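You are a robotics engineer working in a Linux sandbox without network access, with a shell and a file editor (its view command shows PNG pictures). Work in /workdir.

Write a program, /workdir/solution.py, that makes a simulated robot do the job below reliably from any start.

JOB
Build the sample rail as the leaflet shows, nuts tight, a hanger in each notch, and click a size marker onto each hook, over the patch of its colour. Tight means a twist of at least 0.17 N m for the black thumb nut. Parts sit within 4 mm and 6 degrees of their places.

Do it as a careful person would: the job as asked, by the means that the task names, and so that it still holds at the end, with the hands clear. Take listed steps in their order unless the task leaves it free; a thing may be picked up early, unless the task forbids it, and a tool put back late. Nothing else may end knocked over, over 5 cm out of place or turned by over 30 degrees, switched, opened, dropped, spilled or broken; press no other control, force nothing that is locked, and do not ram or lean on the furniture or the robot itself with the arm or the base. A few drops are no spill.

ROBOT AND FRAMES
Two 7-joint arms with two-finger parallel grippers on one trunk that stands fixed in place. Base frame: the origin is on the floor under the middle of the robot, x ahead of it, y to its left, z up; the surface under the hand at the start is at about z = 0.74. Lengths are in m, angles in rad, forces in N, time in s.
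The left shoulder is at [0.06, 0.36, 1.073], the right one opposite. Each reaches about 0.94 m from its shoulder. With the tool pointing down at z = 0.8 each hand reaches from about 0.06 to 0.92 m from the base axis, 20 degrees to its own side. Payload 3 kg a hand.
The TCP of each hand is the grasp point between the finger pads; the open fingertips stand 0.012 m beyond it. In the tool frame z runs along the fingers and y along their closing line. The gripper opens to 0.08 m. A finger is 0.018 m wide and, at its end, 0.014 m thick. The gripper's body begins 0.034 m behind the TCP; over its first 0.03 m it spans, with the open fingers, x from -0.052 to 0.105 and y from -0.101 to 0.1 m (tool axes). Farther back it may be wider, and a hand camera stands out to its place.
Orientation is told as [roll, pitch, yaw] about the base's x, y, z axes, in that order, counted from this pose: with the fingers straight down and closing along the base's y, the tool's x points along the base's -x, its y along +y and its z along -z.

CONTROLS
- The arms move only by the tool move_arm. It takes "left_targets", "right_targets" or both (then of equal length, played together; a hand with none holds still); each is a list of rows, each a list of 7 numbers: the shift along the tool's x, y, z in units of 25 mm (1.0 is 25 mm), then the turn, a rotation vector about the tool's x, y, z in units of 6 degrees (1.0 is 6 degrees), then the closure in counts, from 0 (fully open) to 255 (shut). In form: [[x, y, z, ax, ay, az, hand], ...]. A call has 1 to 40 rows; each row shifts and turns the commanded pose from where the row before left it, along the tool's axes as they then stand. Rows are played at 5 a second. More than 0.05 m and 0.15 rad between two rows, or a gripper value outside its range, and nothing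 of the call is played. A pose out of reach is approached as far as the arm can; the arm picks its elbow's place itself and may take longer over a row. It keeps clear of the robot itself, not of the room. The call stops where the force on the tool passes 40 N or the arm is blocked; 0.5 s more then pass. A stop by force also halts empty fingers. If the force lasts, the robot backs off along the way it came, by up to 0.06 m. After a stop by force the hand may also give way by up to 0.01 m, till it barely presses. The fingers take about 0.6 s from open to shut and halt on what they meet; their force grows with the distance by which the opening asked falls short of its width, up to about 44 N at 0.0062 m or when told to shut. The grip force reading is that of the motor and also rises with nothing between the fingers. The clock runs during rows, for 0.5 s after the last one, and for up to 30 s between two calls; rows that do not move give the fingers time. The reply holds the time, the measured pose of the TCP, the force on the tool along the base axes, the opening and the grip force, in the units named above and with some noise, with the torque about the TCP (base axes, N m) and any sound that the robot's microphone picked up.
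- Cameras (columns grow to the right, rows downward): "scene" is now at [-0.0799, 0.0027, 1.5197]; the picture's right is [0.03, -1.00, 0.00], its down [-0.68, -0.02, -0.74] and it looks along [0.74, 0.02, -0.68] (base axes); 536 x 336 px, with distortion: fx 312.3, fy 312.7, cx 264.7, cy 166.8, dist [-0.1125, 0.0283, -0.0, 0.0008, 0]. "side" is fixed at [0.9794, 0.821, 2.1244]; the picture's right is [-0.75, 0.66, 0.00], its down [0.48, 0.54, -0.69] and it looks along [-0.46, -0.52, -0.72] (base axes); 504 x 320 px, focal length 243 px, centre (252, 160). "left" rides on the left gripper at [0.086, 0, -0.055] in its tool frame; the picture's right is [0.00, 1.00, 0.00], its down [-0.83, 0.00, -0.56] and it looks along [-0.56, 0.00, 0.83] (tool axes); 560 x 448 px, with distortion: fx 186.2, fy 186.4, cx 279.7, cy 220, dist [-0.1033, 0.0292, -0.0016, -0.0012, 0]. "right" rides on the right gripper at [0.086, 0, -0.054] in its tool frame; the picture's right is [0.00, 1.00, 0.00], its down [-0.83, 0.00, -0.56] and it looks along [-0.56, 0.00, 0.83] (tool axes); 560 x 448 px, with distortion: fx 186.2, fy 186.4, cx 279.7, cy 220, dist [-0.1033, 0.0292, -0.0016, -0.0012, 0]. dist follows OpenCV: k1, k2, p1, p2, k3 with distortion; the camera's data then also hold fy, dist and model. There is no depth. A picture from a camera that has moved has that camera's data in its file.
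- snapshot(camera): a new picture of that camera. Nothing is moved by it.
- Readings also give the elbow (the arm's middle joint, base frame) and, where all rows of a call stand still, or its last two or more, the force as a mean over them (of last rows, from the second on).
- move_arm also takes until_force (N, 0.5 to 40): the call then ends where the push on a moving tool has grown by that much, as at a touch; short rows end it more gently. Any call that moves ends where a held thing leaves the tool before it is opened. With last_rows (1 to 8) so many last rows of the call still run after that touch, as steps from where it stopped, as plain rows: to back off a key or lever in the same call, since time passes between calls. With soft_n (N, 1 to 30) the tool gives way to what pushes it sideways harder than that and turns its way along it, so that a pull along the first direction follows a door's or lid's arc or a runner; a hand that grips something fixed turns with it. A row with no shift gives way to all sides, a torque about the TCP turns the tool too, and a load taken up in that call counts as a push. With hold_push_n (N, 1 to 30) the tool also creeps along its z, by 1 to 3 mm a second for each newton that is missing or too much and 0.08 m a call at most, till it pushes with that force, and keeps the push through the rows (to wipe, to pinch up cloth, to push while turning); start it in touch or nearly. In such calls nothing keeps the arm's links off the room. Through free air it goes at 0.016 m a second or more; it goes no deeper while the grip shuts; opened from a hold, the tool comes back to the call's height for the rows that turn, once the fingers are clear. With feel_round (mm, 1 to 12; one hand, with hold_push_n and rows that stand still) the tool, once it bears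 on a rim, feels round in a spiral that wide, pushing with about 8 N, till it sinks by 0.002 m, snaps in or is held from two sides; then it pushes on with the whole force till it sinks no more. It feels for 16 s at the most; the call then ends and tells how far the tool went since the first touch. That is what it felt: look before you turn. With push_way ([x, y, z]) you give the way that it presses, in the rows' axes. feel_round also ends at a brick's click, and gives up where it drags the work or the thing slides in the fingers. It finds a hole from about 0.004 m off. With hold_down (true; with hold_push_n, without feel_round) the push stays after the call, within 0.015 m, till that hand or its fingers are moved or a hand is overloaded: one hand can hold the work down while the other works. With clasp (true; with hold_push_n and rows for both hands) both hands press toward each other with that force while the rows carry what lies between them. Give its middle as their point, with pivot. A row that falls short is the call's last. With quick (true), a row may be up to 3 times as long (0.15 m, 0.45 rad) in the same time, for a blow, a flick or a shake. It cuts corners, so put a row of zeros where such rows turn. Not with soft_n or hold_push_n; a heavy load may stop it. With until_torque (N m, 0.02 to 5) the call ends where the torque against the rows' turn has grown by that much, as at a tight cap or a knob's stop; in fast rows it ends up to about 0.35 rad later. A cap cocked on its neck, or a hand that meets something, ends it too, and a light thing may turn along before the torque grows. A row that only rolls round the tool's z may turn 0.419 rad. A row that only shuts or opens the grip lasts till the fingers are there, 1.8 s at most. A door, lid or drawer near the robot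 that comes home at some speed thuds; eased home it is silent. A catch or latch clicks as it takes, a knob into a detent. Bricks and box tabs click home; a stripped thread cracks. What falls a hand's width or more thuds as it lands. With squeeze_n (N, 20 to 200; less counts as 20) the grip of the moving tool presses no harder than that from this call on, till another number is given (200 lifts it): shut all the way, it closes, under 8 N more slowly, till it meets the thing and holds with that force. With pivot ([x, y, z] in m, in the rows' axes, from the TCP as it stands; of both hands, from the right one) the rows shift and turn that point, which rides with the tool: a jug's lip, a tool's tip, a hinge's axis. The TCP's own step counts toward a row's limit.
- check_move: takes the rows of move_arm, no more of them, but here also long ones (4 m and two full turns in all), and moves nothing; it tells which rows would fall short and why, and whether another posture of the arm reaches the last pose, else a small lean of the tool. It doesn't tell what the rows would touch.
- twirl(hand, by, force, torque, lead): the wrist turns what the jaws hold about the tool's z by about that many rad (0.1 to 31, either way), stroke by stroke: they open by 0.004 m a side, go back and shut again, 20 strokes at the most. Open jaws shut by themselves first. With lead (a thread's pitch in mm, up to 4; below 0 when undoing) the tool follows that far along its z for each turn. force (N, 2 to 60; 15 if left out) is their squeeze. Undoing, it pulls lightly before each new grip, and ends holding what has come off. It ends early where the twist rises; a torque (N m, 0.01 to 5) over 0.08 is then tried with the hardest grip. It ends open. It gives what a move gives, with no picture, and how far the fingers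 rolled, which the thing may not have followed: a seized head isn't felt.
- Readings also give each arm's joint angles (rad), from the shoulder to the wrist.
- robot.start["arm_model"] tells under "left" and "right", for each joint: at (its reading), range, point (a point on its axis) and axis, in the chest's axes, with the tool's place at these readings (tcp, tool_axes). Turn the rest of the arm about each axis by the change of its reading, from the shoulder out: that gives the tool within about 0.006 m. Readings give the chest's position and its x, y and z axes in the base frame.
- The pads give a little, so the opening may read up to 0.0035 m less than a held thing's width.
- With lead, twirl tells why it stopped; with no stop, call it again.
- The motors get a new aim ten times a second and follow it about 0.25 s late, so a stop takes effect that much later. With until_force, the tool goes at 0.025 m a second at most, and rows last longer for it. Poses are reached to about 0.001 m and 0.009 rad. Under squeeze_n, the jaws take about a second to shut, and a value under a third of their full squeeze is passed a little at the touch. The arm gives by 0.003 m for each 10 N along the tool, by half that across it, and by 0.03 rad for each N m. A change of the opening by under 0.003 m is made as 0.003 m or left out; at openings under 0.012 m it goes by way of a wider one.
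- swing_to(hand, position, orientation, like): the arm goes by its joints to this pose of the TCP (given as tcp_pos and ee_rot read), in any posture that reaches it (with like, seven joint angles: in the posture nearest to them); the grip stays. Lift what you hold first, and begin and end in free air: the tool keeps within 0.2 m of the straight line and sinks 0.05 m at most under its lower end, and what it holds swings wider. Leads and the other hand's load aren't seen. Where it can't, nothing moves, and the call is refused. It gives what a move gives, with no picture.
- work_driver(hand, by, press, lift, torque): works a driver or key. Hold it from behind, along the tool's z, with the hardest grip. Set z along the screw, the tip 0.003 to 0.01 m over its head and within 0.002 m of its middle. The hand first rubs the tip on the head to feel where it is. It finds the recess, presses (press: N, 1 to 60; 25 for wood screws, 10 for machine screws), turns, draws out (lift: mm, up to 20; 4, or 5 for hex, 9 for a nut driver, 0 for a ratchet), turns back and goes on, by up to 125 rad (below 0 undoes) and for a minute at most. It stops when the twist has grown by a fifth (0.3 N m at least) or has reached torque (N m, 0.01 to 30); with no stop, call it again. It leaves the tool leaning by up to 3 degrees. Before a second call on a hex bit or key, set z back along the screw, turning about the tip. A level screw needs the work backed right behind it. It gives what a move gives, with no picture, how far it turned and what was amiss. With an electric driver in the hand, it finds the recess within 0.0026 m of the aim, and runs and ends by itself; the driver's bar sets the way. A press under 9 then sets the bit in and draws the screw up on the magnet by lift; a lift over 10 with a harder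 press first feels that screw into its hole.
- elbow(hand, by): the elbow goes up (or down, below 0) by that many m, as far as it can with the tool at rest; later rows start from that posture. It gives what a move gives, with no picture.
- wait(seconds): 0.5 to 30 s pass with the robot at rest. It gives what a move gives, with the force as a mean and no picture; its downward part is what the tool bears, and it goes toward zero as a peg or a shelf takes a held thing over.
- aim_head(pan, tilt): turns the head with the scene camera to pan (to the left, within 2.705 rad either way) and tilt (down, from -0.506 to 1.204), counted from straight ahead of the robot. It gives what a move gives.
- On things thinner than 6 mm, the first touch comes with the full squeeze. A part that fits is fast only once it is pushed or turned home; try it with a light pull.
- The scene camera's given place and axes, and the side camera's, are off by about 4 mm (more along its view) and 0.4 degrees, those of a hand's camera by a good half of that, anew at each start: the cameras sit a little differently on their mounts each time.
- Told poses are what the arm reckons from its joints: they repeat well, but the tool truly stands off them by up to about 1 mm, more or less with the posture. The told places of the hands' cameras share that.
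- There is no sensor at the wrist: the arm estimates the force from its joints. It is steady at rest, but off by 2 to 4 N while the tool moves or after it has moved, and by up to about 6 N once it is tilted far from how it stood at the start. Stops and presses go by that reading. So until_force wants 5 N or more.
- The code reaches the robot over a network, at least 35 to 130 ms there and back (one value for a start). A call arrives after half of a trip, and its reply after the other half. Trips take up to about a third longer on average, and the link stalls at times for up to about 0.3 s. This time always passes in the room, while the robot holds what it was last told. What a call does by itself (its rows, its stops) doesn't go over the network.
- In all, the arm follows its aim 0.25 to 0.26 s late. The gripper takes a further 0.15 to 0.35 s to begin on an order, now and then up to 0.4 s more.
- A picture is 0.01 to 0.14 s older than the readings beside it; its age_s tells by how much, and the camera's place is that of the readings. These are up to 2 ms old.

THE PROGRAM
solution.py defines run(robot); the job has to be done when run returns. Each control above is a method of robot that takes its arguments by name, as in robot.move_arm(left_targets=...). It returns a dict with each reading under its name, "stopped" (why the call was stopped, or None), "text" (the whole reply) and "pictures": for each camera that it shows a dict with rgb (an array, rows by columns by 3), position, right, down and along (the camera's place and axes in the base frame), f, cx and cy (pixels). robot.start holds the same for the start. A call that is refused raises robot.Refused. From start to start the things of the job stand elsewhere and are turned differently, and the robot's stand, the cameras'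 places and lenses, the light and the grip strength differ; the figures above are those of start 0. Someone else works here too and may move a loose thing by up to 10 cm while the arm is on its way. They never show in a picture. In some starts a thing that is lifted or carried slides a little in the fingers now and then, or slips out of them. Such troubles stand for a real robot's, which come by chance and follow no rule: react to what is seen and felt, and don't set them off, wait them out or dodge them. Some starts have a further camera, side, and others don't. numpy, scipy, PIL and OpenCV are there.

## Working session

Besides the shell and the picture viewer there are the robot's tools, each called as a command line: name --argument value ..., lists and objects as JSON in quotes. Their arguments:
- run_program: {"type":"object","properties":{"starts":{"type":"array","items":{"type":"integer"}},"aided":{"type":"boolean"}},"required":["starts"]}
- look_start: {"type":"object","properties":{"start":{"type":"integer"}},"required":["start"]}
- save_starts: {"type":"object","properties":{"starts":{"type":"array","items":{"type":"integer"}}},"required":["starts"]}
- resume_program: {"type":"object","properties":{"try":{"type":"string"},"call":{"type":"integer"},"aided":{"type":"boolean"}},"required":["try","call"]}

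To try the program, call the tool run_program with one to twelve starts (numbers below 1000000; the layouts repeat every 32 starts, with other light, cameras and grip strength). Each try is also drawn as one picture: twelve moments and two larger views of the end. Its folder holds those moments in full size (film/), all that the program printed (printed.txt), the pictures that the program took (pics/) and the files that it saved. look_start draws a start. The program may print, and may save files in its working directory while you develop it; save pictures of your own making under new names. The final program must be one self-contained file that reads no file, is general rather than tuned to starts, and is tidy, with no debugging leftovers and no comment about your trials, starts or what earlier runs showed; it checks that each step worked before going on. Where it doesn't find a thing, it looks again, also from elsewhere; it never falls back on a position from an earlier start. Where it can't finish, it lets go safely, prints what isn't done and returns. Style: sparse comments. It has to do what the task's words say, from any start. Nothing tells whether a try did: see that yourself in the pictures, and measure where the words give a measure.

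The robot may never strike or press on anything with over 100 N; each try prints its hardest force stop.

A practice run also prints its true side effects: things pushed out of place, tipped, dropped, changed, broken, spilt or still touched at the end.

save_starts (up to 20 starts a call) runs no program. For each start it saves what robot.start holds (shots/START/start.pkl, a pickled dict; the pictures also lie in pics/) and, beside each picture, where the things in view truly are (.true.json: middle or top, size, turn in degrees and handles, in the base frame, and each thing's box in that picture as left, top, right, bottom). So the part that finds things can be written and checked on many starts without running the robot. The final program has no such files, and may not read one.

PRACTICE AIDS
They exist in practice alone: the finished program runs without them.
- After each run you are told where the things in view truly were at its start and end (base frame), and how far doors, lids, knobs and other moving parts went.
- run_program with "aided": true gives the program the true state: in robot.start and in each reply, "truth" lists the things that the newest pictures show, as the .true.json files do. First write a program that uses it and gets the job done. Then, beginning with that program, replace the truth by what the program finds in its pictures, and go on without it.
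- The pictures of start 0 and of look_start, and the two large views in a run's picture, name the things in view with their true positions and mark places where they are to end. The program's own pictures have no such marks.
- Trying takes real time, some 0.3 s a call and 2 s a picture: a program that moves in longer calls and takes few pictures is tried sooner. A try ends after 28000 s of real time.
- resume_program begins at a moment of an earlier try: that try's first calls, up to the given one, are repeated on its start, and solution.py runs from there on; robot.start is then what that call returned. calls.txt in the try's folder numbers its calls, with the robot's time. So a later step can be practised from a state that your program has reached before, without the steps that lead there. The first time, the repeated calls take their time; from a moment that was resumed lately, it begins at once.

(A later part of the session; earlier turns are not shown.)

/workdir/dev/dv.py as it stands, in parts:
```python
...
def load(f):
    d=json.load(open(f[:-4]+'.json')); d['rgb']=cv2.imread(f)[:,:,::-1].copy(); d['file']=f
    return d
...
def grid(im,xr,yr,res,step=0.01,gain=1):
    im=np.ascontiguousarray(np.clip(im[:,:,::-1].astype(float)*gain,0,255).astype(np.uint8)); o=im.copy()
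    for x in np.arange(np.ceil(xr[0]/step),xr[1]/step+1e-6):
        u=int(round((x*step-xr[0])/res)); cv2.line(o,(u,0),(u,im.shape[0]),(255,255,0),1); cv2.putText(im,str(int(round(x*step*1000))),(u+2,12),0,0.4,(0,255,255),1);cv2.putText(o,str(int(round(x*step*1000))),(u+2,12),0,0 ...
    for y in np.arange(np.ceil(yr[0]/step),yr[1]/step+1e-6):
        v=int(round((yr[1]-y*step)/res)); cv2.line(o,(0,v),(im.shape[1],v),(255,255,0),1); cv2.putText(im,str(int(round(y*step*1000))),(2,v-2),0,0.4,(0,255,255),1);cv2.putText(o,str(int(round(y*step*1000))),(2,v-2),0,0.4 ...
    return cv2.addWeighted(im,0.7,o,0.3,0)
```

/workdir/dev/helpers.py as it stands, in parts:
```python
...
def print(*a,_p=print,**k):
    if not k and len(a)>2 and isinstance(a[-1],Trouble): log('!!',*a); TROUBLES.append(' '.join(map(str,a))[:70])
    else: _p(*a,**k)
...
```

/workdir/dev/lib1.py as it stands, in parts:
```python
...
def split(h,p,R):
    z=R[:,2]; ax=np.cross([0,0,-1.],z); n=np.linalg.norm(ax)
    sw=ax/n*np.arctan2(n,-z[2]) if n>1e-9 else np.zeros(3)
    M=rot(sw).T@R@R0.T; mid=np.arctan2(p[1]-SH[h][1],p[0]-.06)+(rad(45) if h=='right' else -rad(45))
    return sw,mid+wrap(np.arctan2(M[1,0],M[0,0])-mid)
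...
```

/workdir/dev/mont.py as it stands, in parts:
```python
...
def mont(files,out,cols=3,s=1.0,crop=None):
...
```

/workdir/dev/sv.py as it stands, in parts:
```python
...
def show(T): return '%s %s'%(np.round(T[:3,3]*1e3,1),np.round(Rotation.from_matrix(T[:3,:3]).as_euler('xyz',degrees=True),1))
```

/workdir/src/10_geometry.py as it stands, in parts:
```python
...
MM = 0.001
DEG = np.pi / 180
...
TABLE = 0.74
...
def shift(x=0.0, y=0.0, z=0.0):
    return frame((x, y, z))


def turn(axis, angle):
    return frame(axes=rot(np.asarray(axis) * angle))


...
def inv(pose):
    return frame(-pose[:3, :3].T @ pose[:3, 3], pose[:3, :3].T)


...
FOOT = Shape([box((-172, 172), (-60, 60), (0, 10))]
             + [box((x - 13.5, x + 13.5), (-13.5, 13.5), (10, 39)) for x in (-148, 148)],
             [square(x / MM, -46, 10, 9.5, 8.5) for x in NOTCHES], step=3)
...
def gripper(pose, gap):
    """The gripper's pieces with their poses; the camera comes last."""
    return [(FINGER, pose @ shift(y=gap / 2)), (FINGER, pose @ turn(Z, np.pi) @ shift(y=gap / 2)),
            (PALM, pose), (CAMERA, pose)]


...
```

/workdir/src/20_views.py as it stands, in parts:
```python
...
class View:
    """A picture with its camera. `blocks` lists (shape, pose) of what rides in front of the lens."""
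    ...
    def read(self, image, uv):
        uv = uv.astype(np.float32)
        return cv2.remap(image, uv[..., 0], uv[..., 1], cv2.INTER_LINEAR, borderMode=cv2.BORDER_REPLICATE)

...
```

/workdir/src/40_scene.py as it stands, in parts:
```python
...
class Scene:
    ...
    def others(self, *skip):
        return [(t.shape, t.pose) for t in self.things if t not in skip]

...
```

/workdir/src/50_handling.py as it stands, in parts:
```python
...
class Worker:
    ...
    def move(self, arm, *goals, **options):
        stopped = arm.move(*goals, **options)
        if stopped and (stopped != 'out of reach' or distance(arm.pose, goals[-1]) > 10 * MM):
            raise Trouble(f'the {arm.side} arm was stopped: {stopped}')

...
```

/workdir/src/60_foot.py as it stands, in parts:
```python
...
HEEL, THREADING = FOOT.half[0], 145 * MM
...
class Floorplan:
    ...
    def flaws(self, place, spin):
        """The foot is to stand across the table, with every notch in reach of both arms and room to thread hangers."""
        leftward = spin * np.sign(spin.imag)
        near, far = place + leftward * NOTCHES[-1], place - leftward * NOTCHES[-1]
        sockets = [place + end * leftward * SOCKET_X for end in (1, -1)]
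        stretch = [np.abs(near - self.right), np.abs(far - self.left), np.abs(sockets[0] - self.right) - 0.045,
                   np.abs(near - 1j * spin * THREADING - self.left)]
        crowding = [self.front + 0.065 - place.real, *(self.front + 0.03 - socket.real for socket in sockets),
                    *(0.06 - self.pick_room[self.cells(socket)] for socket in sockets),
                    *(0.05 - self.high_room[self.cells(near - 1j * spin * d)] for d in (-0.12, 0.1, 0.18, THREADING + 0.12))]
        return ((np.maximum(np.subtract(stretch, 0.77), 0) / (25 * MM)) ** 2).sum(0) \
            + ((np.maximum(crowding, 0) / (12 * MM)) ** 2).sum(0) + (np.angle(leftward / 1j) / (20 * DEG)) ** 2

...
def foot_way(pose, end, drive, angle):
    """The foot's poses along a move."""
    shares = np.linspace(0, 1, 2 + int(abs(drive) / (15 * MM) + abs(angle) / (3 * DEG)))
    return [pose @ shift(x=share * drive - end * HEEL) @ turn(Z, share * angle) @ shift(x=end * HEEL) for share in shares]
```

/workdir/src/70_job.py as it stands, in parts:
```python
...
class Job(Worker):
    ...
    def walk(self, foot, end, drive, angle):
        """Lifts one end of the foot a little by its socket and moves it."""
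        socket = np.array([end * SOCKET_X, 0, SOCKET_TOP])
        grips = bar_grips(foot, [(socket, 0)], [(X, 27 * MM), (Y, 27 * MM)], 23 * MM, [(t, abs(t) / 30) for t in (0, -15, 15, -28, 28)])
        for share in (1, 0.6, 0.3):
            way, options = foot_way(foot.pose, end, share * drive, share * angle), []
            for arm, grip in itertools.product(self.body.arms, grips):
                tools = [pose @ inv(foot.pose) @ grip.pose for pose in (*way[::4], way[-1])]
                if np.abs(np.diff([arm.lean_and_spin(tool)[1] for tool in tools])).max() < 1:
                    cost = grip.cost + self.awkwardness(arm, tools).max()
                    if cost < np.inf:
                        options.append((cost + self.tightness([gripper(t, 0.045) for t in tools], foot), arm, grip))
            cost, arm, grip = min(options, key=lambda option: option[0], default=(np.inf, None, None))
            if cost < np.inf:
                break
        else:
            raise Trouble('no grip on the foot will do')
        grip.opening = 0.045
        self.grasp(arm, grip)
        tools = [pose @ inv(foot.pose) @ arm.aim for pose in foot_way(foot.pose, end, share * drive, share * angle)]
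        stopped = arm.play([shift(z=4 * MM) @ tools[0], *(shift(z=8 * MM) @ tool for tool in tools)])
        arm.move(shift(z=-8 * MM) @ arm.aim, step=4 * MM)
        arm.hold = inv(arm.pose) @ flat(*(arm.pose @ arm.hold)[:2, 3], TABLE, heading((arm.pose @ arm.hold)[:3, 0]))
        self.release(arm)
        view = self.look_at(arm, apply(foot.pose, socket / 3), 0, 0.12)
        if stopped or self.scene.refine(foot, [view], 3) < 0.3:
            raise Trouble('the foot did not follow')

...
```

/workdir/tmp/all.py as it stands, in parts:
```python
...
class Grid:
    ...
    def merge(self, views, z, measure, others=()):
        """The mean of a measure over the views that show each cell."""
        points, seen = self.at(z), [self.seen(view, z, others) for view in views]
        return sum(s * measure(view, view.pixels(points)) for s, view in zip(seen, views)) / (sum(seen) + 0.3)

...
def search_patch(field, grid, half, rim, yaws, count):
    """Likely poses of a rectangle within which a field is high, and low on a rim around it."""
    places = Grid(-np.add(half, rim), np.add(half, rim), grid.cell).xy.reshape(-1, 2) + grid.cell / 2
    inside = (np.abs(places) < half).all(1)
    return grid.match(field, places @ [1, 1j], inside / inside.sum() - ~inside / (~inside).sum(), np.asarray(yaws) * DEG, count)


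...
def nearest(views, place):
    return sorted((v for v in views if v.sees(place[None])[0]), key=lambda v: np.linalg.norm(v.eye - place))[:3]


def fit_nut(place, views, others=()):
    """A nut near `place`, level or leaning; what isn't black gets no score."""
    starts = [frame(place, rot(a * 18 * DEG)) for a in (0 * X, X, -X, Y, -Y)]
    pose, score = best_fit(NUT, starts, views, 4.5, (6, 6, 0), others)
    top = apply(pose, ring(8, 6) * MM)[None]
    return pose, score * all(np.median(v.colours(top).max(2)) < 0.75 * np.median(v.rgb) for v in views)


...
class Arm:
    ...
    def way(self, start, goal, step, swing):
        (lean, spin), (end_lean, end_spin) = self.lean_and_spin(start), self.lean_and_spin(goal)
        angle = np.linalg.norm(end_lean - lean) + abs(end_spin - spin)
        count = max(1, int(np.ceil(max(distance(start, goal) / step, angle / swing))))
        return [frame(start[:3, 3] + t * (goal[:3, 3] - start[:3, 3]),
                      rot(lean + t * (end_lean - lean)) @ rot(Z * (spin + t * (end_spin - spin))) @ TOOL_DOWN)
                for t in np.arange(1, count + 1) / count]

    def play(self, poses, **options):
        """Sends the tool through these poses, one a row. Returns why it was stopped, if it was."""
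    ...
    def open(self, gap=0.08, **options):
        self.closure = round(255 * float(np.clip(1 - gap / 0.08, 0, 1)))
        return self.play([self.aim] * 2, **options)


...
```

```bash
cd /workdir && for s in 96 101; do echo; grep -v "judge\|survey" runs/018_start$s/log.txt | cut -c1-190 | head -44; done; grep -v judge runs/018_start98/log.txt | sed -n '/== nut 2/,$p' | cut -c1-250 | head -12; cat runs/018_start96/calls.txt | sed -n 15,30p
```

```text
0#0p0 == foot cpu1
24#15p5  plan 5.5 [(1, 0, 38), (1, 138, 0), (1, 0, -52), (1, -72, 0), (1, 0, -10), (-1, 0, -4)]
51#18p6   refine 1 s0.57  foot [763, 80, 760] err[0.9, -0.5, 0.5] y147.6 t0.0 /y147 t0
56#21p6   grasp gap27.0 37.5 l[638, 159, 768] lean[0, 0] spin-33
66#27p7   refine 1 s0.79  foot [733, -27, 760] err[-0.6, 0.5, 0.5] y-172.9 t0.0 /y-173 t0
66#27p7  plan 6.2 [(1, 132, 0), (1, 0, -46), (1, 36, 0), (1, 0, -7), (1, -114, 0), (1, 0, -10), (-1, 0, -4)]
76#31p8   refine 1 s0.57  foot [735, -27, 760] err[1.2, -0.5, 0.5] y-172.7 t0.0 /y-173 t0
80#34p8   grasp gap27.0 37.6 r[589, -46, 768] lean[0, 0] spin7
89#40p9   refine 1 s0.51  foot [617, -46, 760] err[0.0, -3.2, 1.5] y-171.9 t0.0 /y-173 t1
89#40p9  plan 6.2 [(1, 18, 0), (1, 0, -52), (1, -78, 0), (1, 0, -10), (-1, 0, -4)]
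93#43p10   refine 1 s0.48  foot [616, -45, 760] err[-0.6, -2.4, 1.5] y-172.1 t0.0 /y-173 t1
97#46p10   grasp gap27.0 37.8 r[470, -66, 768] lean[0, 0] spin8
104#52p11   refine 1 s0.54  foot [601, -50, 760] err[-1.8, -3.3, 2.5] y-171.3 t0.0 /y-172 t1
104#52p11  plan 7.1 [(1, 0, -52), (1, -72, 0), (1, 0, -7), (-1, 0, -4)]
113#56p12   refine 1 s0.45  foot [598, -50, 760] err[-5.2, -2.6, 2.5] y-171.6 t0.0 /y-172 t1
118#59p12   grasp gap27.0 38.3 l[452, -71, 768] lean[0, 0] spin9
122#60p12    ['stopped in row 20 (left hand): the force on the tool passed its limit at 64 N (the readings are from after the stop); the commanded pose is now the measured one'] [[1.1, -0.2,
129#65p13 !! foot - the foot did not follow
150#79p18  plan 3.7 [(1, 0, -7), (1, -66, 0), (1, 0, -10), (-1, 0, -4)]
179#82p19   refine 1 s0.49  foot [627, 70, 760] err[-0.4, -2.6, 1.5] y141.0 t0.0 /y141 t1
184#85p19   grasp gap27.0 37.7 r[510, 164, 768] lean[0, 0] spin51
186#86p19    ['stopped in row 5 (right hand): the force on the tool passed its limit at 47 N (the readings are from after the stop); the commanded pose is now the measured one'] [[-2.1, -0.9
191#91p20 !! foot - the foot did not follow
215#105p25  plan 3.6 [(1, -48, 0), (1, 0, -10), (1, -24, 0), (1, 0, -7), (-1, 0, -4)]
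242#108p26   refine 1 s0.51  foot [623, 75, 760] err[0.4, -2.9, 1.5] y139.7 t0.0 /y139 t1
247#111p26   grasp gap27.0 38.3 r[510, 172, 769] lean[0, 0] spin50
254#117p27   refine 1 s0.69  foot [658, 48, 760] err[-0.9, -2.5, 0.5] y140.6 t0.0 /y140 t0
254#117p27  plan 4.5 [(1, 0, -7), (1, -24, 0), (1, 0, -10), (-1, 0, -4)]
258#120p28   refine 1 s0.60  foot [658, 47, 760] err[-1.0, -3.2, 0.5] y140.5 t0.0 /y140 t0
262#123p28   grasp gap27.0 37.9 r[544, 141, 768] lean[0, 0] spin50
269#129p29   refine 1 s0.69  foot [672, 63, 760] err[-0.3, -1.3, 0.5] y133.2 t0.0 /y133 t0
269#129p29  plan 4.4 [(1, -24, 0), (1, 0, -10), (-1, 0, -4)]
272#132p30   refine 1 s0.58  foot [672, 62, 760] err[-0.4, -1.8, 0.5] y133.1 t0.0 /y133 t0
277#135p30   grasp gap27.0 38.4 r[570, 170, 768] lean[0, 0] spin43
284#141p31   refine 1 s0.70  foot [686, 47, 760] err[-1.0, -1.5, 0.5] y133.4 t0.0 /y133 t0
284#141p31  plan 4.9 [(1, 72, 0), (1, 0, 4), (1, -78, 0), (1, 0, -14), (-1, 0, -4)]
288#144p32   refine 1 s0.61  foot [686, 46, 760] err[-1.3, -2.2, 0.5] y133.3 t0.0 /y133 t0
293#147p32   grasp gap27.0 37.4 r[584, 154, 768] lean[0, 0] spin43
300#153p33   refine 1 s0.68  foot [639, 95, 760] err[-1.1, -2.1, 0.5] y133.3 t0.0 /y133 t0
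300#153p33  plan 5.8 [(1, 0, 7), (1, -72, 0), (1, 0, -14), (-1, 0, -4)]
304#156p34   refine 1 s0.57  foot [639, 95, 760] err[-1.2, -2.4, 0.5] y133.1 t0.0 /y133 t0
309#159p34   grasp gap27.0 38.0 r[537, 203, 768] lean[0, 0] spin43
317#165p35   refine 1 s0.61  foot [624, 80, 760] err[-0.7, -1.5, 1.5] y140.6 t0.0 /y140 t1
317#165p35  plan 2.7 [(1, -72, 0), (1, 0, -14), (-1, 0, -4), (1, 0, -4), (-1, 0, -4)]

0#0p0 == foot cpu1
23#15p5  plan 2.5 [(1, 144, 0), (1, 0, 10), (1, -156, 0), (1, 0, -46), (1, 156, 0), (1, 0, 66), (1, -66, 0), (1, 0, 14), (-1, 0, 46), (-1, 24, 0)]
44#18p6   refine 1 s0.65  foot [796, 75, 760] err[0.3, 0.7, 0.5] y-166.8 t0.0 /y-167 t0
48#21p6   grasp gap27.1 37.3 r[652, 42, 768] lean[0, 0] spin13
57#27p7   refine 1 s0.57  foot [673, 42, 760] err[-1.5, -1.3, 1.5] y-166.2 t0.0 /y-167 t1
57#27p7  plan 3.0 [(1, 0, 10), (1, -126, 0), (1, 0, -49), (1, 150, 0), (1, 0, 66), (1, -66, 0), (1, 0, 18), (-1, 0, 46), (-1, 12, 0)]
61#30p8   refine 1 s0.51  foot [673, 42, 760] err[-1.2, -0.8, 1.5] y-166.3 t0.0 /y-167 t1
66#33p8   grasp gap27.1 37.2 r[528, 8, 767] lean[0, 0] spin13
74#39p9   refine 1 s0.60  foot [681, 14, 760] err[-0.7, -0.4, 1.5] y-154.3 t0.0 /y-155 t1
74#39p9  plan 2.1 [(1, -150, 0), (1, 0, -46), (1, 138, 0), (1, 24, 0), (1, 0, 60), (1, -54, 0), (1, 0, 21), (-1, 0, 42), (-1, 12, 0)]
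78#42p10   refine 1 s0.50  foot [677, 12, 760] err[-4.6, -2.2, 1.5] y-154.3 t0.0 /y-155 t1
83#45p10   grasp gap27.1 37.1 r[544, -51, 768] lean[0, 0] spin26
85#46p10    ['stopped in row 8 (right hand): the force on the tool passed its limit at 61 N (the readings are from after the stop); the commanded pose is now the measured one'] [[-4.2, 0.5, 
90#51p11 !! foot - the foot did not follow
111#65p16  plan 2.5 [(1, -120, 0), (1, 0, -46), (1, 156, 0), (1, 0, 63), (1, -54, 0), (1, 0, 18), (-1, 0, 42), (-1, 12, 0)]
131#68p17   refine 1 s0.52  foot [705, 26, 760] err[-0.9, 0.1, 1.5] y-154.3 t0.0 /y-155 t1
136#71p17   grasp gap27.1 37.1 r[571, -36, 769] lean[0, 0] spin25
137#72p17    ['stopped in row 5 (right hand): the force on the tool passed its limit at 45 N (the readings are from after the stop); the commanded pose is now the measured one'] [[-5.2, -2.4
143#77p18 !! foot - the foot did not follow
164#91p23  plan 2.9 [(1, -108, 0), (1, 0, -46), (1, 150, 0), (1, 0, 66), (1, -60, 0), (1, 0, 14), (-1, 0, 42), (-1, 12, 0)]
185#94p24   refine 1 s0.57  foot [707, 26, 760] err[-0.4, -0.4, 1.5] y-154.8 t0.0 /y-155 t1
189#97p24   grasp gap27.1 36.9 r[572, -36, 768] lean[0, 0] spin25
191#98p24    ['stopped in row 6 (right hand): the force on the tool passed its limit at 40 N (the readings are from after the stop); the commanded pose is now the measured one'] [[-3.6, 0.2,
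197#103p25 !! foot - the foot did not follow
218#117p30  plan 2.6 [(1, -114, 0), (1, 0, -46), (1, 156, 0), (1, 0, 66), (1, -66, 0), (1, 0, 14), (-1, 0, 46), (-1, 18, 0)]
238#120p31   refine 1 s0.52  foot [707, 26, 760] err[-0.8, -0.6, 1.5] y-155.6 t0.0 /y-156 t1
243#123p31   grasp gap27.1 37.2 r[572, -33, 769] lean[0, 0] spin24
244#124p31    ['stopped in row 5 (right hand): the force on the tool passed its limit at 43 N (the readings are from after the stop); the commanded pose is now the measured one'] [[-3.8, -0.
250#129p32 !! foot - the foot did not follow
273#143p37  plan 2.9 [(1, -120, 0), (1, 0, -46), (1, 156, 0), (1, 0, 66), (1, -54, 0), (1, 0, 14), (-1, 0, 42), (-1, 18, 0)]
293#146p38   refine 1 s0.51  foot [708, 27, 760] err[-1.2, -0.4, 1.5] y-155.9 t0.0 /y-157 t1
298#149p38   grasp gap27.1 36.9 r[572, -33, 769] lean[0, 0] spin24
300#150p38    ['stopped in row 5 (right hand): the force on the tool passed its limit at 46 N (the readings are from after the stop); the commanded pose is now the measured one'] [[-3.1, 0.0
305#155p39 !! foot - the foot did not follow
312#158p39 end cpu88
431#156p40 == nut 2 cpu26
445#162p42   refit 2 s0.50  post [723, -104, 842] err[-0.1, -0.4, -0.2] y-74.8 t0.2 /y16 t0
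452#166p44   refit 2 s0.65  nut [806, -386, 754] err[-0.7, -0.7, 0.0] y0.0 t0.0 /y-18 t0
452#166p44   refit 2 s0.70 c0.1 yellow [800, -339, 756] err[-0.1, -0.0, 0.0] y89.9 t90.0 /y-90 t90
452#166p44   refit 2 s0.60 c1.5 purple [768, -410, 750] err[0.2, -0.3, 0.0] y-161.3 t0.0 /y-162 t0
452#166p44   choose [0. 1. 0.] tilt0 r[806, -386, 762] lean[0, 0] spin0 -> r[723, -104, 942] lean[0, 0] spin90 cpu0.4
456#169p45   refine 3 s0.66  nut [806, -386, 754] err[-0.8, -0.6, 0.0] y0.0 t0.0 /y-18 t0
461#172p45   grasp gap22.5 43.0 r[806, -386, 762] lean[0, 0] spin0
465#174p45    ['heard: thud', 'stopped in row 14 (right hand): the held thing left the tool; the commanded pose is now the measured one'] [[1.6, -0.7, 0.9]]
465#174p45 !! nut 2 - the right arm was stopped: stopped in row 14 (right hand): the held thing left the tool; the commanded pose is now the measured one
487#188p50 survey 0.597 foot[680, 38, 760] leaf[1086, -15, 870] boar[793, -283, 748] rack[811, 364, 744] hang[797, 275, 812] hang[809, 346, 811] hang[802, 311, 812] hang[821, 417, 813] hang[814, 382, 813] hang[827, 453, 812] oran[634, -302, 757] red[
515#201p56 survey 0.597 foot[680, 38, 760] leaf[1086, -15, 870] boar[793, -283, 748] rack[811, 364, 744] hang[797, 275, 811] hang[809, 347, 811] hang[803, 311, 811] hang[815, 382, 813] hang[821, 417, 812] hang[827, 453, 812] yell[796, -339, 763] oran
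15 23.8 s snapshot
16 48.3 s move_arm
17 51.3 s move_arm
18 51.3 s snapshot
19 52.3 s move_arm
20 54.2 s move_arm
21 56.1 s move_arm
22 59.7 s move_arm
23 60.8 s move_arm
24 63.0 s move_arm
25 64.3 s move_arm
26 66.3 s move_arm
27 66.4 s snapshot
28 69.2 s move_arm
29 72.5 s move_arm
30 75.9 s move_arm
```

View /workdir/runs/018_start96/film.png

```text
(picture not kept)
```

View /workdir/runs/018_start98/film.png

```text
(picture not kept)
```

```bash
cd /workdir && ls runs/018_start98/ runs/018_start98/pics | head -30; ls runs/018_start98/pics | wc -l; python -c "
import pickle
for q in pickle.load(open('runs/018_start98/end_truth.pkl','rb')):
    if 'nut' in q['name']: print(q)"; grep -n "hold\|twirl" runs/018_start98/log.txt | cut -c1-200
```

```text
runs/018_start98/:
calls.txt
end_truth.pkl
film
film.png
log.txt
pics
printed.txt
solution.py
state_145.6.pkl
state_198.2.pkl
state_238.2.pkl
state_431.2.pkl
state_57.6.pkl
state_99.3.pkl

runs/018_start98/pics:
000_left.json
000_left.png
000_right.json
000_right.png
000_scene.json
000_scene.png
000_side.json
000_side.png
007_left.json
007_left.png
010_left.json
010_left.png
014_right.json
192
{'name': 'black thumb nut', 'centre': [0.64, 0.18, 0.929], 'size': [0.025, 0.025, 0.012], 'yaw': -77.0, 'tilt': 0, 'foot_top_z': [0.923, 0.935]}
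14:90#46p13   hold gap17.6 d[0.6, 0.0, -0.4][-0.0, -0.5, 0.0] post [638, 178, 896] err[0.0, 0.1, -0.1] y106.8 t0.5 /y17 t0 | before [0.1, 0.1, 0.5]
24:138#74p20   hold gap17.6 d[-1.0, 0.1, 0.4][0.0, -0.5, -0.1] post [723, -104, 896] err[0.3, 0.7, -0.4] y106.9 t0.8 /y17 t0 | before [0.3, 0.4, 0.7]
34:188#102p29   hold gap8.5 d[-0.0, -0.0, -1.2][-0.0, 1.4, 0.0] rail [681, 37, 964] err[-0.1, -0.6, 3.1] y-73.2 t1.4 /y107 t1 | before [-0.1, -0.7, 2.4]
44:228#129p36   hold gap23.0 d[0.7, -0.0, -2.0][0.0, 5.5, -0.0] nut [640, 178, 957] err[0.2, -1.4, 1.4] y119.7 t5.8 /y-62 t0 | before [-0.2, 0.1, -0.0]
50:324#151p39   twirl 19.548 7 None [] [0.6374 0.1795 0.9407]
51:388#152p39   twirl 15.708 6 None [] [0.6366 0.1813 0.9393]
52:429#153p39   twirl 2.793 4 the twist at the wrist rose to the torque asked for ['stopped: the twist at the wrist rose to the torque asked for'] [0.6384 0.1812 0.941 ]
```

```bash
cd /workdir && ls runs/018_start98/pics/*.png | sed -n '50,62p' | tr '\n' ' '; cat dev/mont.py; python - <<'EOF'
import glob
fs=sorted(glob.glob('/workdir/runs/018_start98/pics/*.png'))
print([f.split('/')[-1] for f in fs[-12:]])
EOF
```

```text
runs/018_start98/pics/213_left.png runs/018_start98/pics/216_left.png runs/018_start98/pics/219_right.png runs/018_start98/pics/221_right.png runs/018_start98/pics/223_scene.png runs/018_start98/pics/225_left.png runs/018_start98/pics/227_left.png runs/018_start98/pics/230_right.png runs/018_start98/pics/232_right.png runs/018_start98/pics/234_right.png runs/018_start98/pics/237_scene.png runs/018_start98/pics/241_left.png runs/018_start98/pics/243_left.png import sys,cv2,numpy as np,glob
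def mont(files,out,cols=3,s=1.0,crop=None):
    ims=[]
    for f in files:
        im=cv2.imread(f) if isinstance(f,str) else f
        if crop: im=im[crop[1]:crop[3],crop[0]:crop[2]]
        im=cv2.resize(im,None,fx=s,fy=s,interpolation=cv2.INTER_CUBIC if s>=1 else cv2.INTER_AREA)
        if isinstance(f,str): cv2.putText(im,f.split('/')[-1][:-4],(3,14),0,0.5,(0,255,255),1)
        ims.append(im)
    H=max(i.shape[0] for i in ims);W=max(i.shape[1] for i in ims)
    o=np.zeros((H*((len(ims)+cols-1)//cols),W*cols,3),np.uint8)
    for k,i in enumerate(ims): o[k//cols*H:k//cols*H+i.shape[0],k%cols*W:k%cols*W+i.shape[1]]=i
    cv2.imwrite(out,o)
if __name__=='__main__':
    import argparse
    a=argparse.ArgumentParser(); a.add_argument('f',nargs='+'); a.add_argument('-o',default='/workdir/tmp/a.png'); a.add_argument('-c',type=int,default=3); a.add_argument('-s',type=float,default=1); a.add_argument('-r',default=None)
    a=a.parse_args(); mont(a.f,a.o,a.c,a.s,[int(x) for x in a.r.split(',')] if a.r else None)
['300_right.png', '302_right.png', '305_scene.png', '307_left.png', '309_left.png', '312_right.png', '314_right.png', '316_right.png', '318_scene.png', '321_scene.png', '322_left.png', '323_right.png']
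```

```bash
cd /workdir/runs/018_start98/pics && python /workdir/dev/mont.py 216_left.png 219_right.png 227_left.png 230_right.png -c 2 -s 1.15
```

```text
(no output)
```

View /workdir/tmp/a.png

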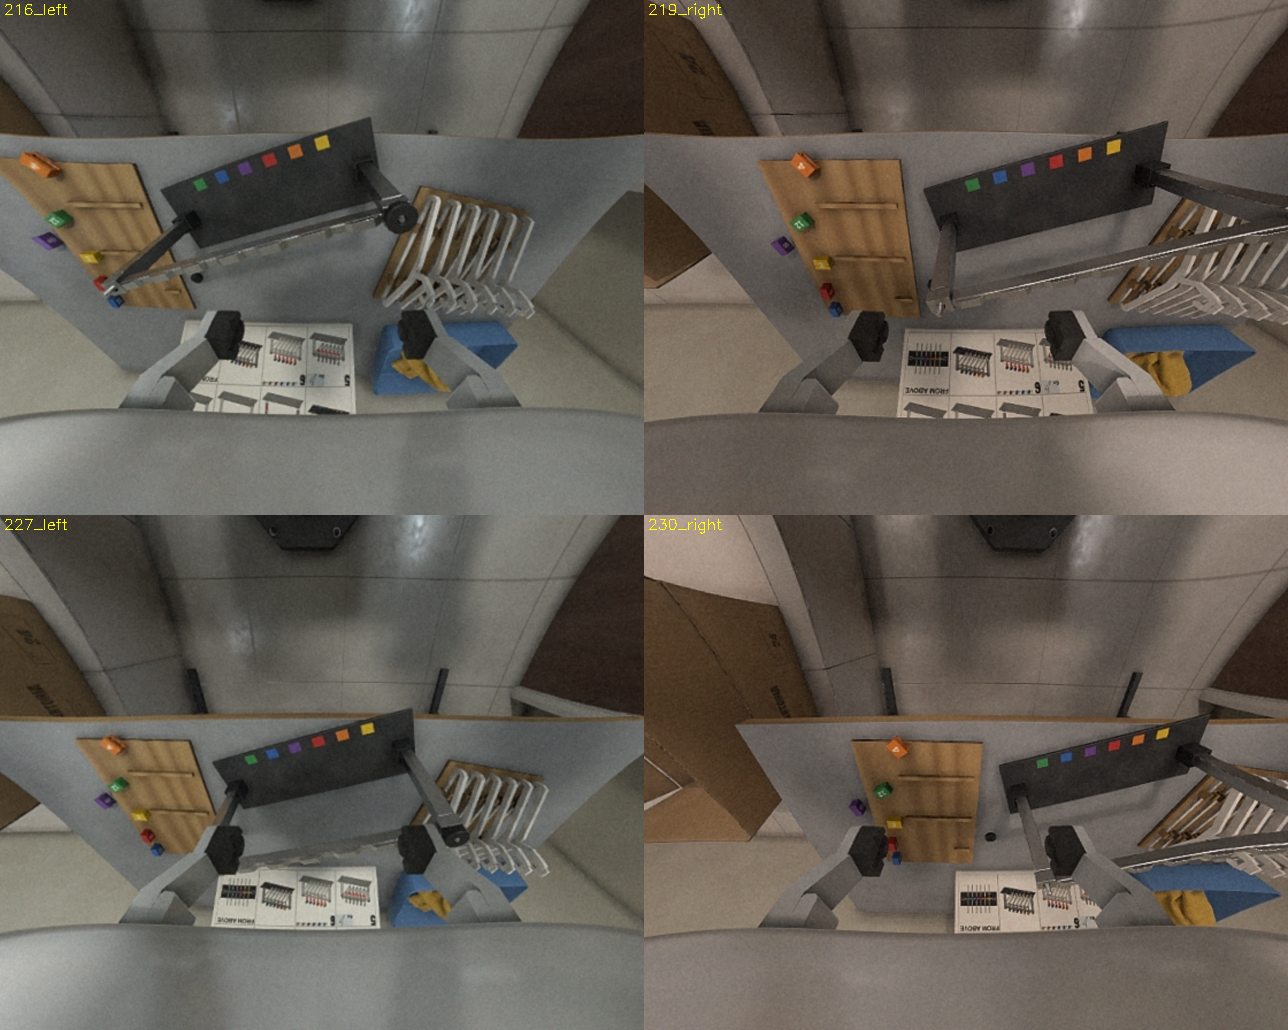

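```bash
cd /workdir
cat tmp/s19.py dev/sv.py dev/sd.py; python - <<'EOF'
def sub(f,a,b):
    s=open(f).read(); assert s.count(a)==1,(f,a,s.count(a)); open(f,'w').write(s.replace(a,b))
f='/workdir/src/60_foot.py'
sub(f,"crowding = [self.front + 0.065 - place.real, *(self.front + 0.03 - socket.real for socket in sockets),",
"crowding = [2 * (self.front + HEEL * np.abs(spin.real) + FOOT.half[1] * np.abs(spin.imag) - place.real),")
f='/workdir/src/70_job.py'
sub(f,"""        tools = [pose @ inv(foot.pose) @ arm.aim for pose in foot_way(foot.pose, end, share * drive, share * angle)]
        stopped = arm.play([shift(z=4 * MM) @ tools[0], *(shift(z=8 * MM) @ tool for tool in tools)])
        arm.move(shift(z=-8 * MM) @ arm.aim, step=4 * MM)
""","""        way, hand = foot_way(foot.pose, end, share * drive, share * angle), inv(foot.pose) @ arm.aim
        half, lifted = (shift(-end * HEEL) @ turn(Y, -end * tilt * DEG) @ shift(end * HEEL) @ hand for tilt in (1.4, 2.8))
        stopped = arm.play([way[0] @ half, way[0] @ lifted, *(pose @ lifted for pose in way)])
        arm.move(arm.aim @ inv(lifted) @ hand, step=4 * MM)
""")
EOF
```

```text
import sys,os; sys.path.insert(0,'/workdir/dev')
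from s18 import *
from tr import truth
def rough(i):
    T=truth(i); S=Scene(); A=lambda n,sh,p: S.things.append(Thing(n,sh,p))
    t=named(T,'foot')[0]; A('foot',FOOT,flat(*t['centre'][:2],TABLE,t['yaw']*DEG))
    t=max(named(T,'post'),key=lambda t:t['centre'][1]); A('board',BOARD,flat(*t['centre'][:2],TABLE,wrap(t['yaw']+90,180)*DEG)@shift(.041,-.030))
    H=named(T,'small'); y=np.median([h['yaw'] for h in H])*DEG; A('rack',RACK,flat(*np.mean([h['centre'] for h in H],0)[:2],TABLE,y))
    for h in H: A('hanger',HANGER,flat(*h['centre'][:2],.864,y))
    t=named(T,'notched')[0]; A('rail',RAIL,flat(*t['centre'][:2],0,t['yaw']*DEG)@resting(RAIL,turn(X,t['tilt']*DEG),.016*(t['tilt']<9)))
    st=pickle.load(open(f'/workdir/shots/{i}/start.pkl','rb')); V=[View(st['pictures'][k]) for k in('left','right','scene')]
    S.find_front(V); A('leaflet',LEAFLET,shift(S.front+.403,.03,TABLE)@turn(Y,29*DEG)); A('clutter',CLUTTER,shift(S.front+.403,.03,TABLE))
    return S,len(H)
if __name__=='__main__':
  ims=[]; b=Body(R(0))
  for i in range(32):
    S,n=rough(i); t0=time.time(); P=Floorplan(S,b.arms); F=S.the('foot').pose; mv,fl=P.plan(F)
    im=np.dstack([np.clip(P.low_room*12000,0,255).astype(np.uint8)]*3); im[int((S.front-.3)/.003)]=(0,0,255)
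    def dr(F,c): cv2.polylines(im,[np.array([P.cells(np.array(complex(*apply(F,(x*.172,y*.06,0))[:2])))[::-1] for x,y in((1,1),(1,-1),(-1,-1),(-1,1))],np.int32)],True,c)
    dr(F,(255,0,0))
    for m in mv: F=foot_way(F,*m)[-1]
    dr(F,(0,0,255)); im=im[60:250,140:400].copy(); cv2.putText(im,f'{i} n{len(mv)} f{fl:.1f}',(2,12),0,.45,(0,120,0),1); ims.append(im)
  mont(ims,'/workdir/tmp/a.png',7,.85)
"""dev helpers on top of the src modules"""
import glob,json,pickle,sys,re,time
sys.path.insert(0,'/workdir/dev'); sys.path.insert(0,'/workdir/tmp')
from mont import mont
exec(compile(''.join(open(f).read() for f in sorted(glob.glob('/workdir/src/*.py'))),'/workdir/tmp/all.py','exec'))
open('/workdir/tmp/all.py','w').write(''.join(open(f).read() for f in sorted(glob.glob('/workdir/src/*.py'))))
np.set_printoptions(precision=4,suppress=True,linewidth=160)
def load(f):
    d=json.load(open(f[:-4]+'.json')); d['rgb']=cv2.imread(f)[:,:,::-1].copy(); return d
def draw(view,items,s=3,pad=25,gain=1.0,others=(),full=False,text=''):
    im=cv2.resize(np.clip(view.rgb[:,:,::-1]*gain,0,255).astype(np.uint8),None,fx=s,fy=s,interpolation=cv2.INTER_CUBIC); U=[]
    for k,(sh,T) in enumerate(items):
        p,n,w,fr=outline(sh,T,view,others); p=p[fr]; uv=(view.pixels(apply(T,p))+0.5)*s-0.5; U.append(uv)
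        for q in uv: cv2.circle(im,(int(round(q[0]*4)),int(round(q[1]*4))),3,[(255,0,255),(0,255,0),(255,255,0)][k%3],-1,cv2.LINE_AA,2)
    if not full and sum(map(len,U)):
        U=np.concatenate(U); a=np.maximum(U.min(0)-pad*s,0).astype(int); b=(U.max(0)+pad*s).astype(int); im=im[a[1]:b[1],a[0]:b[0]].copy()
    cv2.putText(im,text,(2,12),0,0.45,(0,255,255),1)
    return im
def fitbox(im,w,h):
    s=min(w/im.shape[1],h/im.shape[0]); return cv2.resize(im,None,fx=s,fy=s,interpolation=cv2.INTER_AREA if s<1 else cv2.INTER_CUBIC)
def show(T): return '%s %s'%(np.round(T[:3,3]*1e3,1),np.round(Rotation.from_matrix(T[:3,:3]).as_euler('xyz',degrees=True),1))
"""survey data"""
from sv import *
IDS=[0,3,4,5,7,10,11,20,25,26]
def tcp(s,h): return frame(s[h+'_tcp_pos'],Rotation.from_euler('xyz',s[h+'_ee_rot']).as_matrix()@TOOL_DOWN)
def survey(i):
    d=pickle.load(open(f'/workdir/runs/014_start{i}/survey.pkl','rb')); sh=d['shots']; mounts={}; lens={}
    for h in('left','right'):
        p=d['start']['pictures'][h]; lens[h]=inv(tcp(d['start'],h))@View(p).told
        mounts[h]=camera_mount([p]+[s['pic'] for s in sh if s['side']==h][:2],lens[h])
    views=[View(s['pic'],mounts[s['side']],gripper(View(s['pic']).told@inv(lens[s['side']]),s['gap'])[:-1]) if s['side']!='scene' else View(s['pic']) for s in sh]
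    T={}
    for s in sh:
        for t in s['truth']: T[(t['name'],tuple(np.round(t['centre'],2)))]=t
    return d,views,list(T.values()),mounts
def named(T,n): return [t for t in T if n in t['name']]
```

```bash
cd /workdir && cat > dev/rv.py <<'EOF'
"""a run's saved state and pictures, offline"""
from sv import *
import __main__,builtins
class U(pickle.Unpickler):
    def persistent_load(s,k): return None if k=='robot' else globals()[k]
def state(run,t=None):
    fs=sorted(glob.glob(f'/workdir/runs/{run}/state_*.pkl'),key=lambda f:float(f.split('_')[-1][:-4]))
    f=fs[-1] if t is None else min(fs,key=lambda f:abs(float(f.split('_')[-1][:-4])-t))
    return U(open(f,'rb')).load()[0]
def view(job,run,name,gap=0.08):
    p=load(f'/workdir/runs/{run}/pics/{name}.png'); side=name.split('_')[1]
    if side=='scene': return View(p)
    a=job.body.arms[side=='right']; v=View(p,a.mount); v.tool=v.told@inv(a.lens); v.blocks=gripper(v.tool,gap)[:-1]; return v
def names(run,a,b): return [f.split('/')[-1][:-4] for f in sorted(glob.glob(f'/workdir/runs/{run}/pics/*.png')) if a<=int(f.split('/')[-1].split('_')[0])<=b]
EOF
cat > tmp/r1.py <<'EOF'
import sys; sys.path.insert(0,'/workdir/dev')
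from rv import *
run='018_start98'; job=state(run); S=job.scene
N=[n for n in names(run,213,237)]; print(N)
V=[view(job,run,n) for n in N if 'scene' not in n]
S.things=[t for t in S.things if not(t.name=='nut' and not t.built)]
ims=[]
for vs in (V[:4],V):
    field = S.grid.merge(vs, TABLE + 16 * MM, dark_field, S.others())
    spots = search_patch(field * S.surface, S.grid, (9 * MM, 9 * MM), 12 * MM, [0], 8)
    for s in spots:
        p=s[:3,3]+Z*(TABLE+12*MM); pose,sc=fit_nut(p,nearest(vs,p),S.others()); print(np.round(p*1e3),round(sc,2),show(pose))
    ims.append(np.dstack([np.clip(field*200+60,0,255).astype(np.uint8)]*3)[::-1,::-1].copy())
mont(ims,'/workdir/tmp/a.png',1,2)
EOF
python tmp/r1.py
```

```text
['213_left', '216_left', '219_right', '221_right', '223_scene', '225_left', '227_left', '230_right', '232_right', '234_right', '237_scene']
[ 738. -123.  752.] 0.0 [ 737.7 -120.5  751.7] [19.2 -0.5 -0. ]
[ 855. -123.  752.] 0.0 [ 851.7 -123.8  750.8] [18.9  0.9  0. ]
[615. 180. 752.] 0.11 [608.2 183.1 746.9] [-2.1 15.8 -0.6]
[612. 180. 752.] 0.14 [610.8 181.8 748.7] [-21.3  -2.5   0.1]
[666. 165. 752.] 0.11 [667.2 165.3 755.8] [ 0.9 -0.2 -0. ]
[621. 645. 752.] 0.29 [619.4 647.8 753.7] [-18.8   0.1  -0. ]
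[615. 711. 752.] 0.12 [614.6 708.2 748.6] [0.  0.4 0. ]
[615. 102. 752.] 0.23 [608.1 100.6 746.1] [ 0.6 17.   0.2]
[ 738. -123.  752.] 0.22 [ 737.5 -113.9  750.7] [  0.6 -18.1  -0.2]
[615. 711. 752.] 0.13 [614.8 712.1 751.8] [ 0.8 -1.1 -0. ]
[612. 180. 752.] 0.13 [612.7 182.2 752.4] [ -0.2 -17.8   0.1]
[615. 180. 752.] 0.13 [616.6 184.8 749.4] [-18.8  -0.7   0. ]
[666. 165. 752.] 0.12 [661.  169.  753.9] [  0.1 -19.   -0. ]
[750. 327. 752.] 0.0 [750.6 323.3 752. ] [-15.2  -0.6  -0. ]
[ 855. -150.  752.] 0.0 [ 860.3 -146.8  747.4] [  5.1 -21.4  -1.7]
[666. 195. 752.] 0.07 [665.2 200.2 748.9] [-0.7 -0.2  0. ]
```

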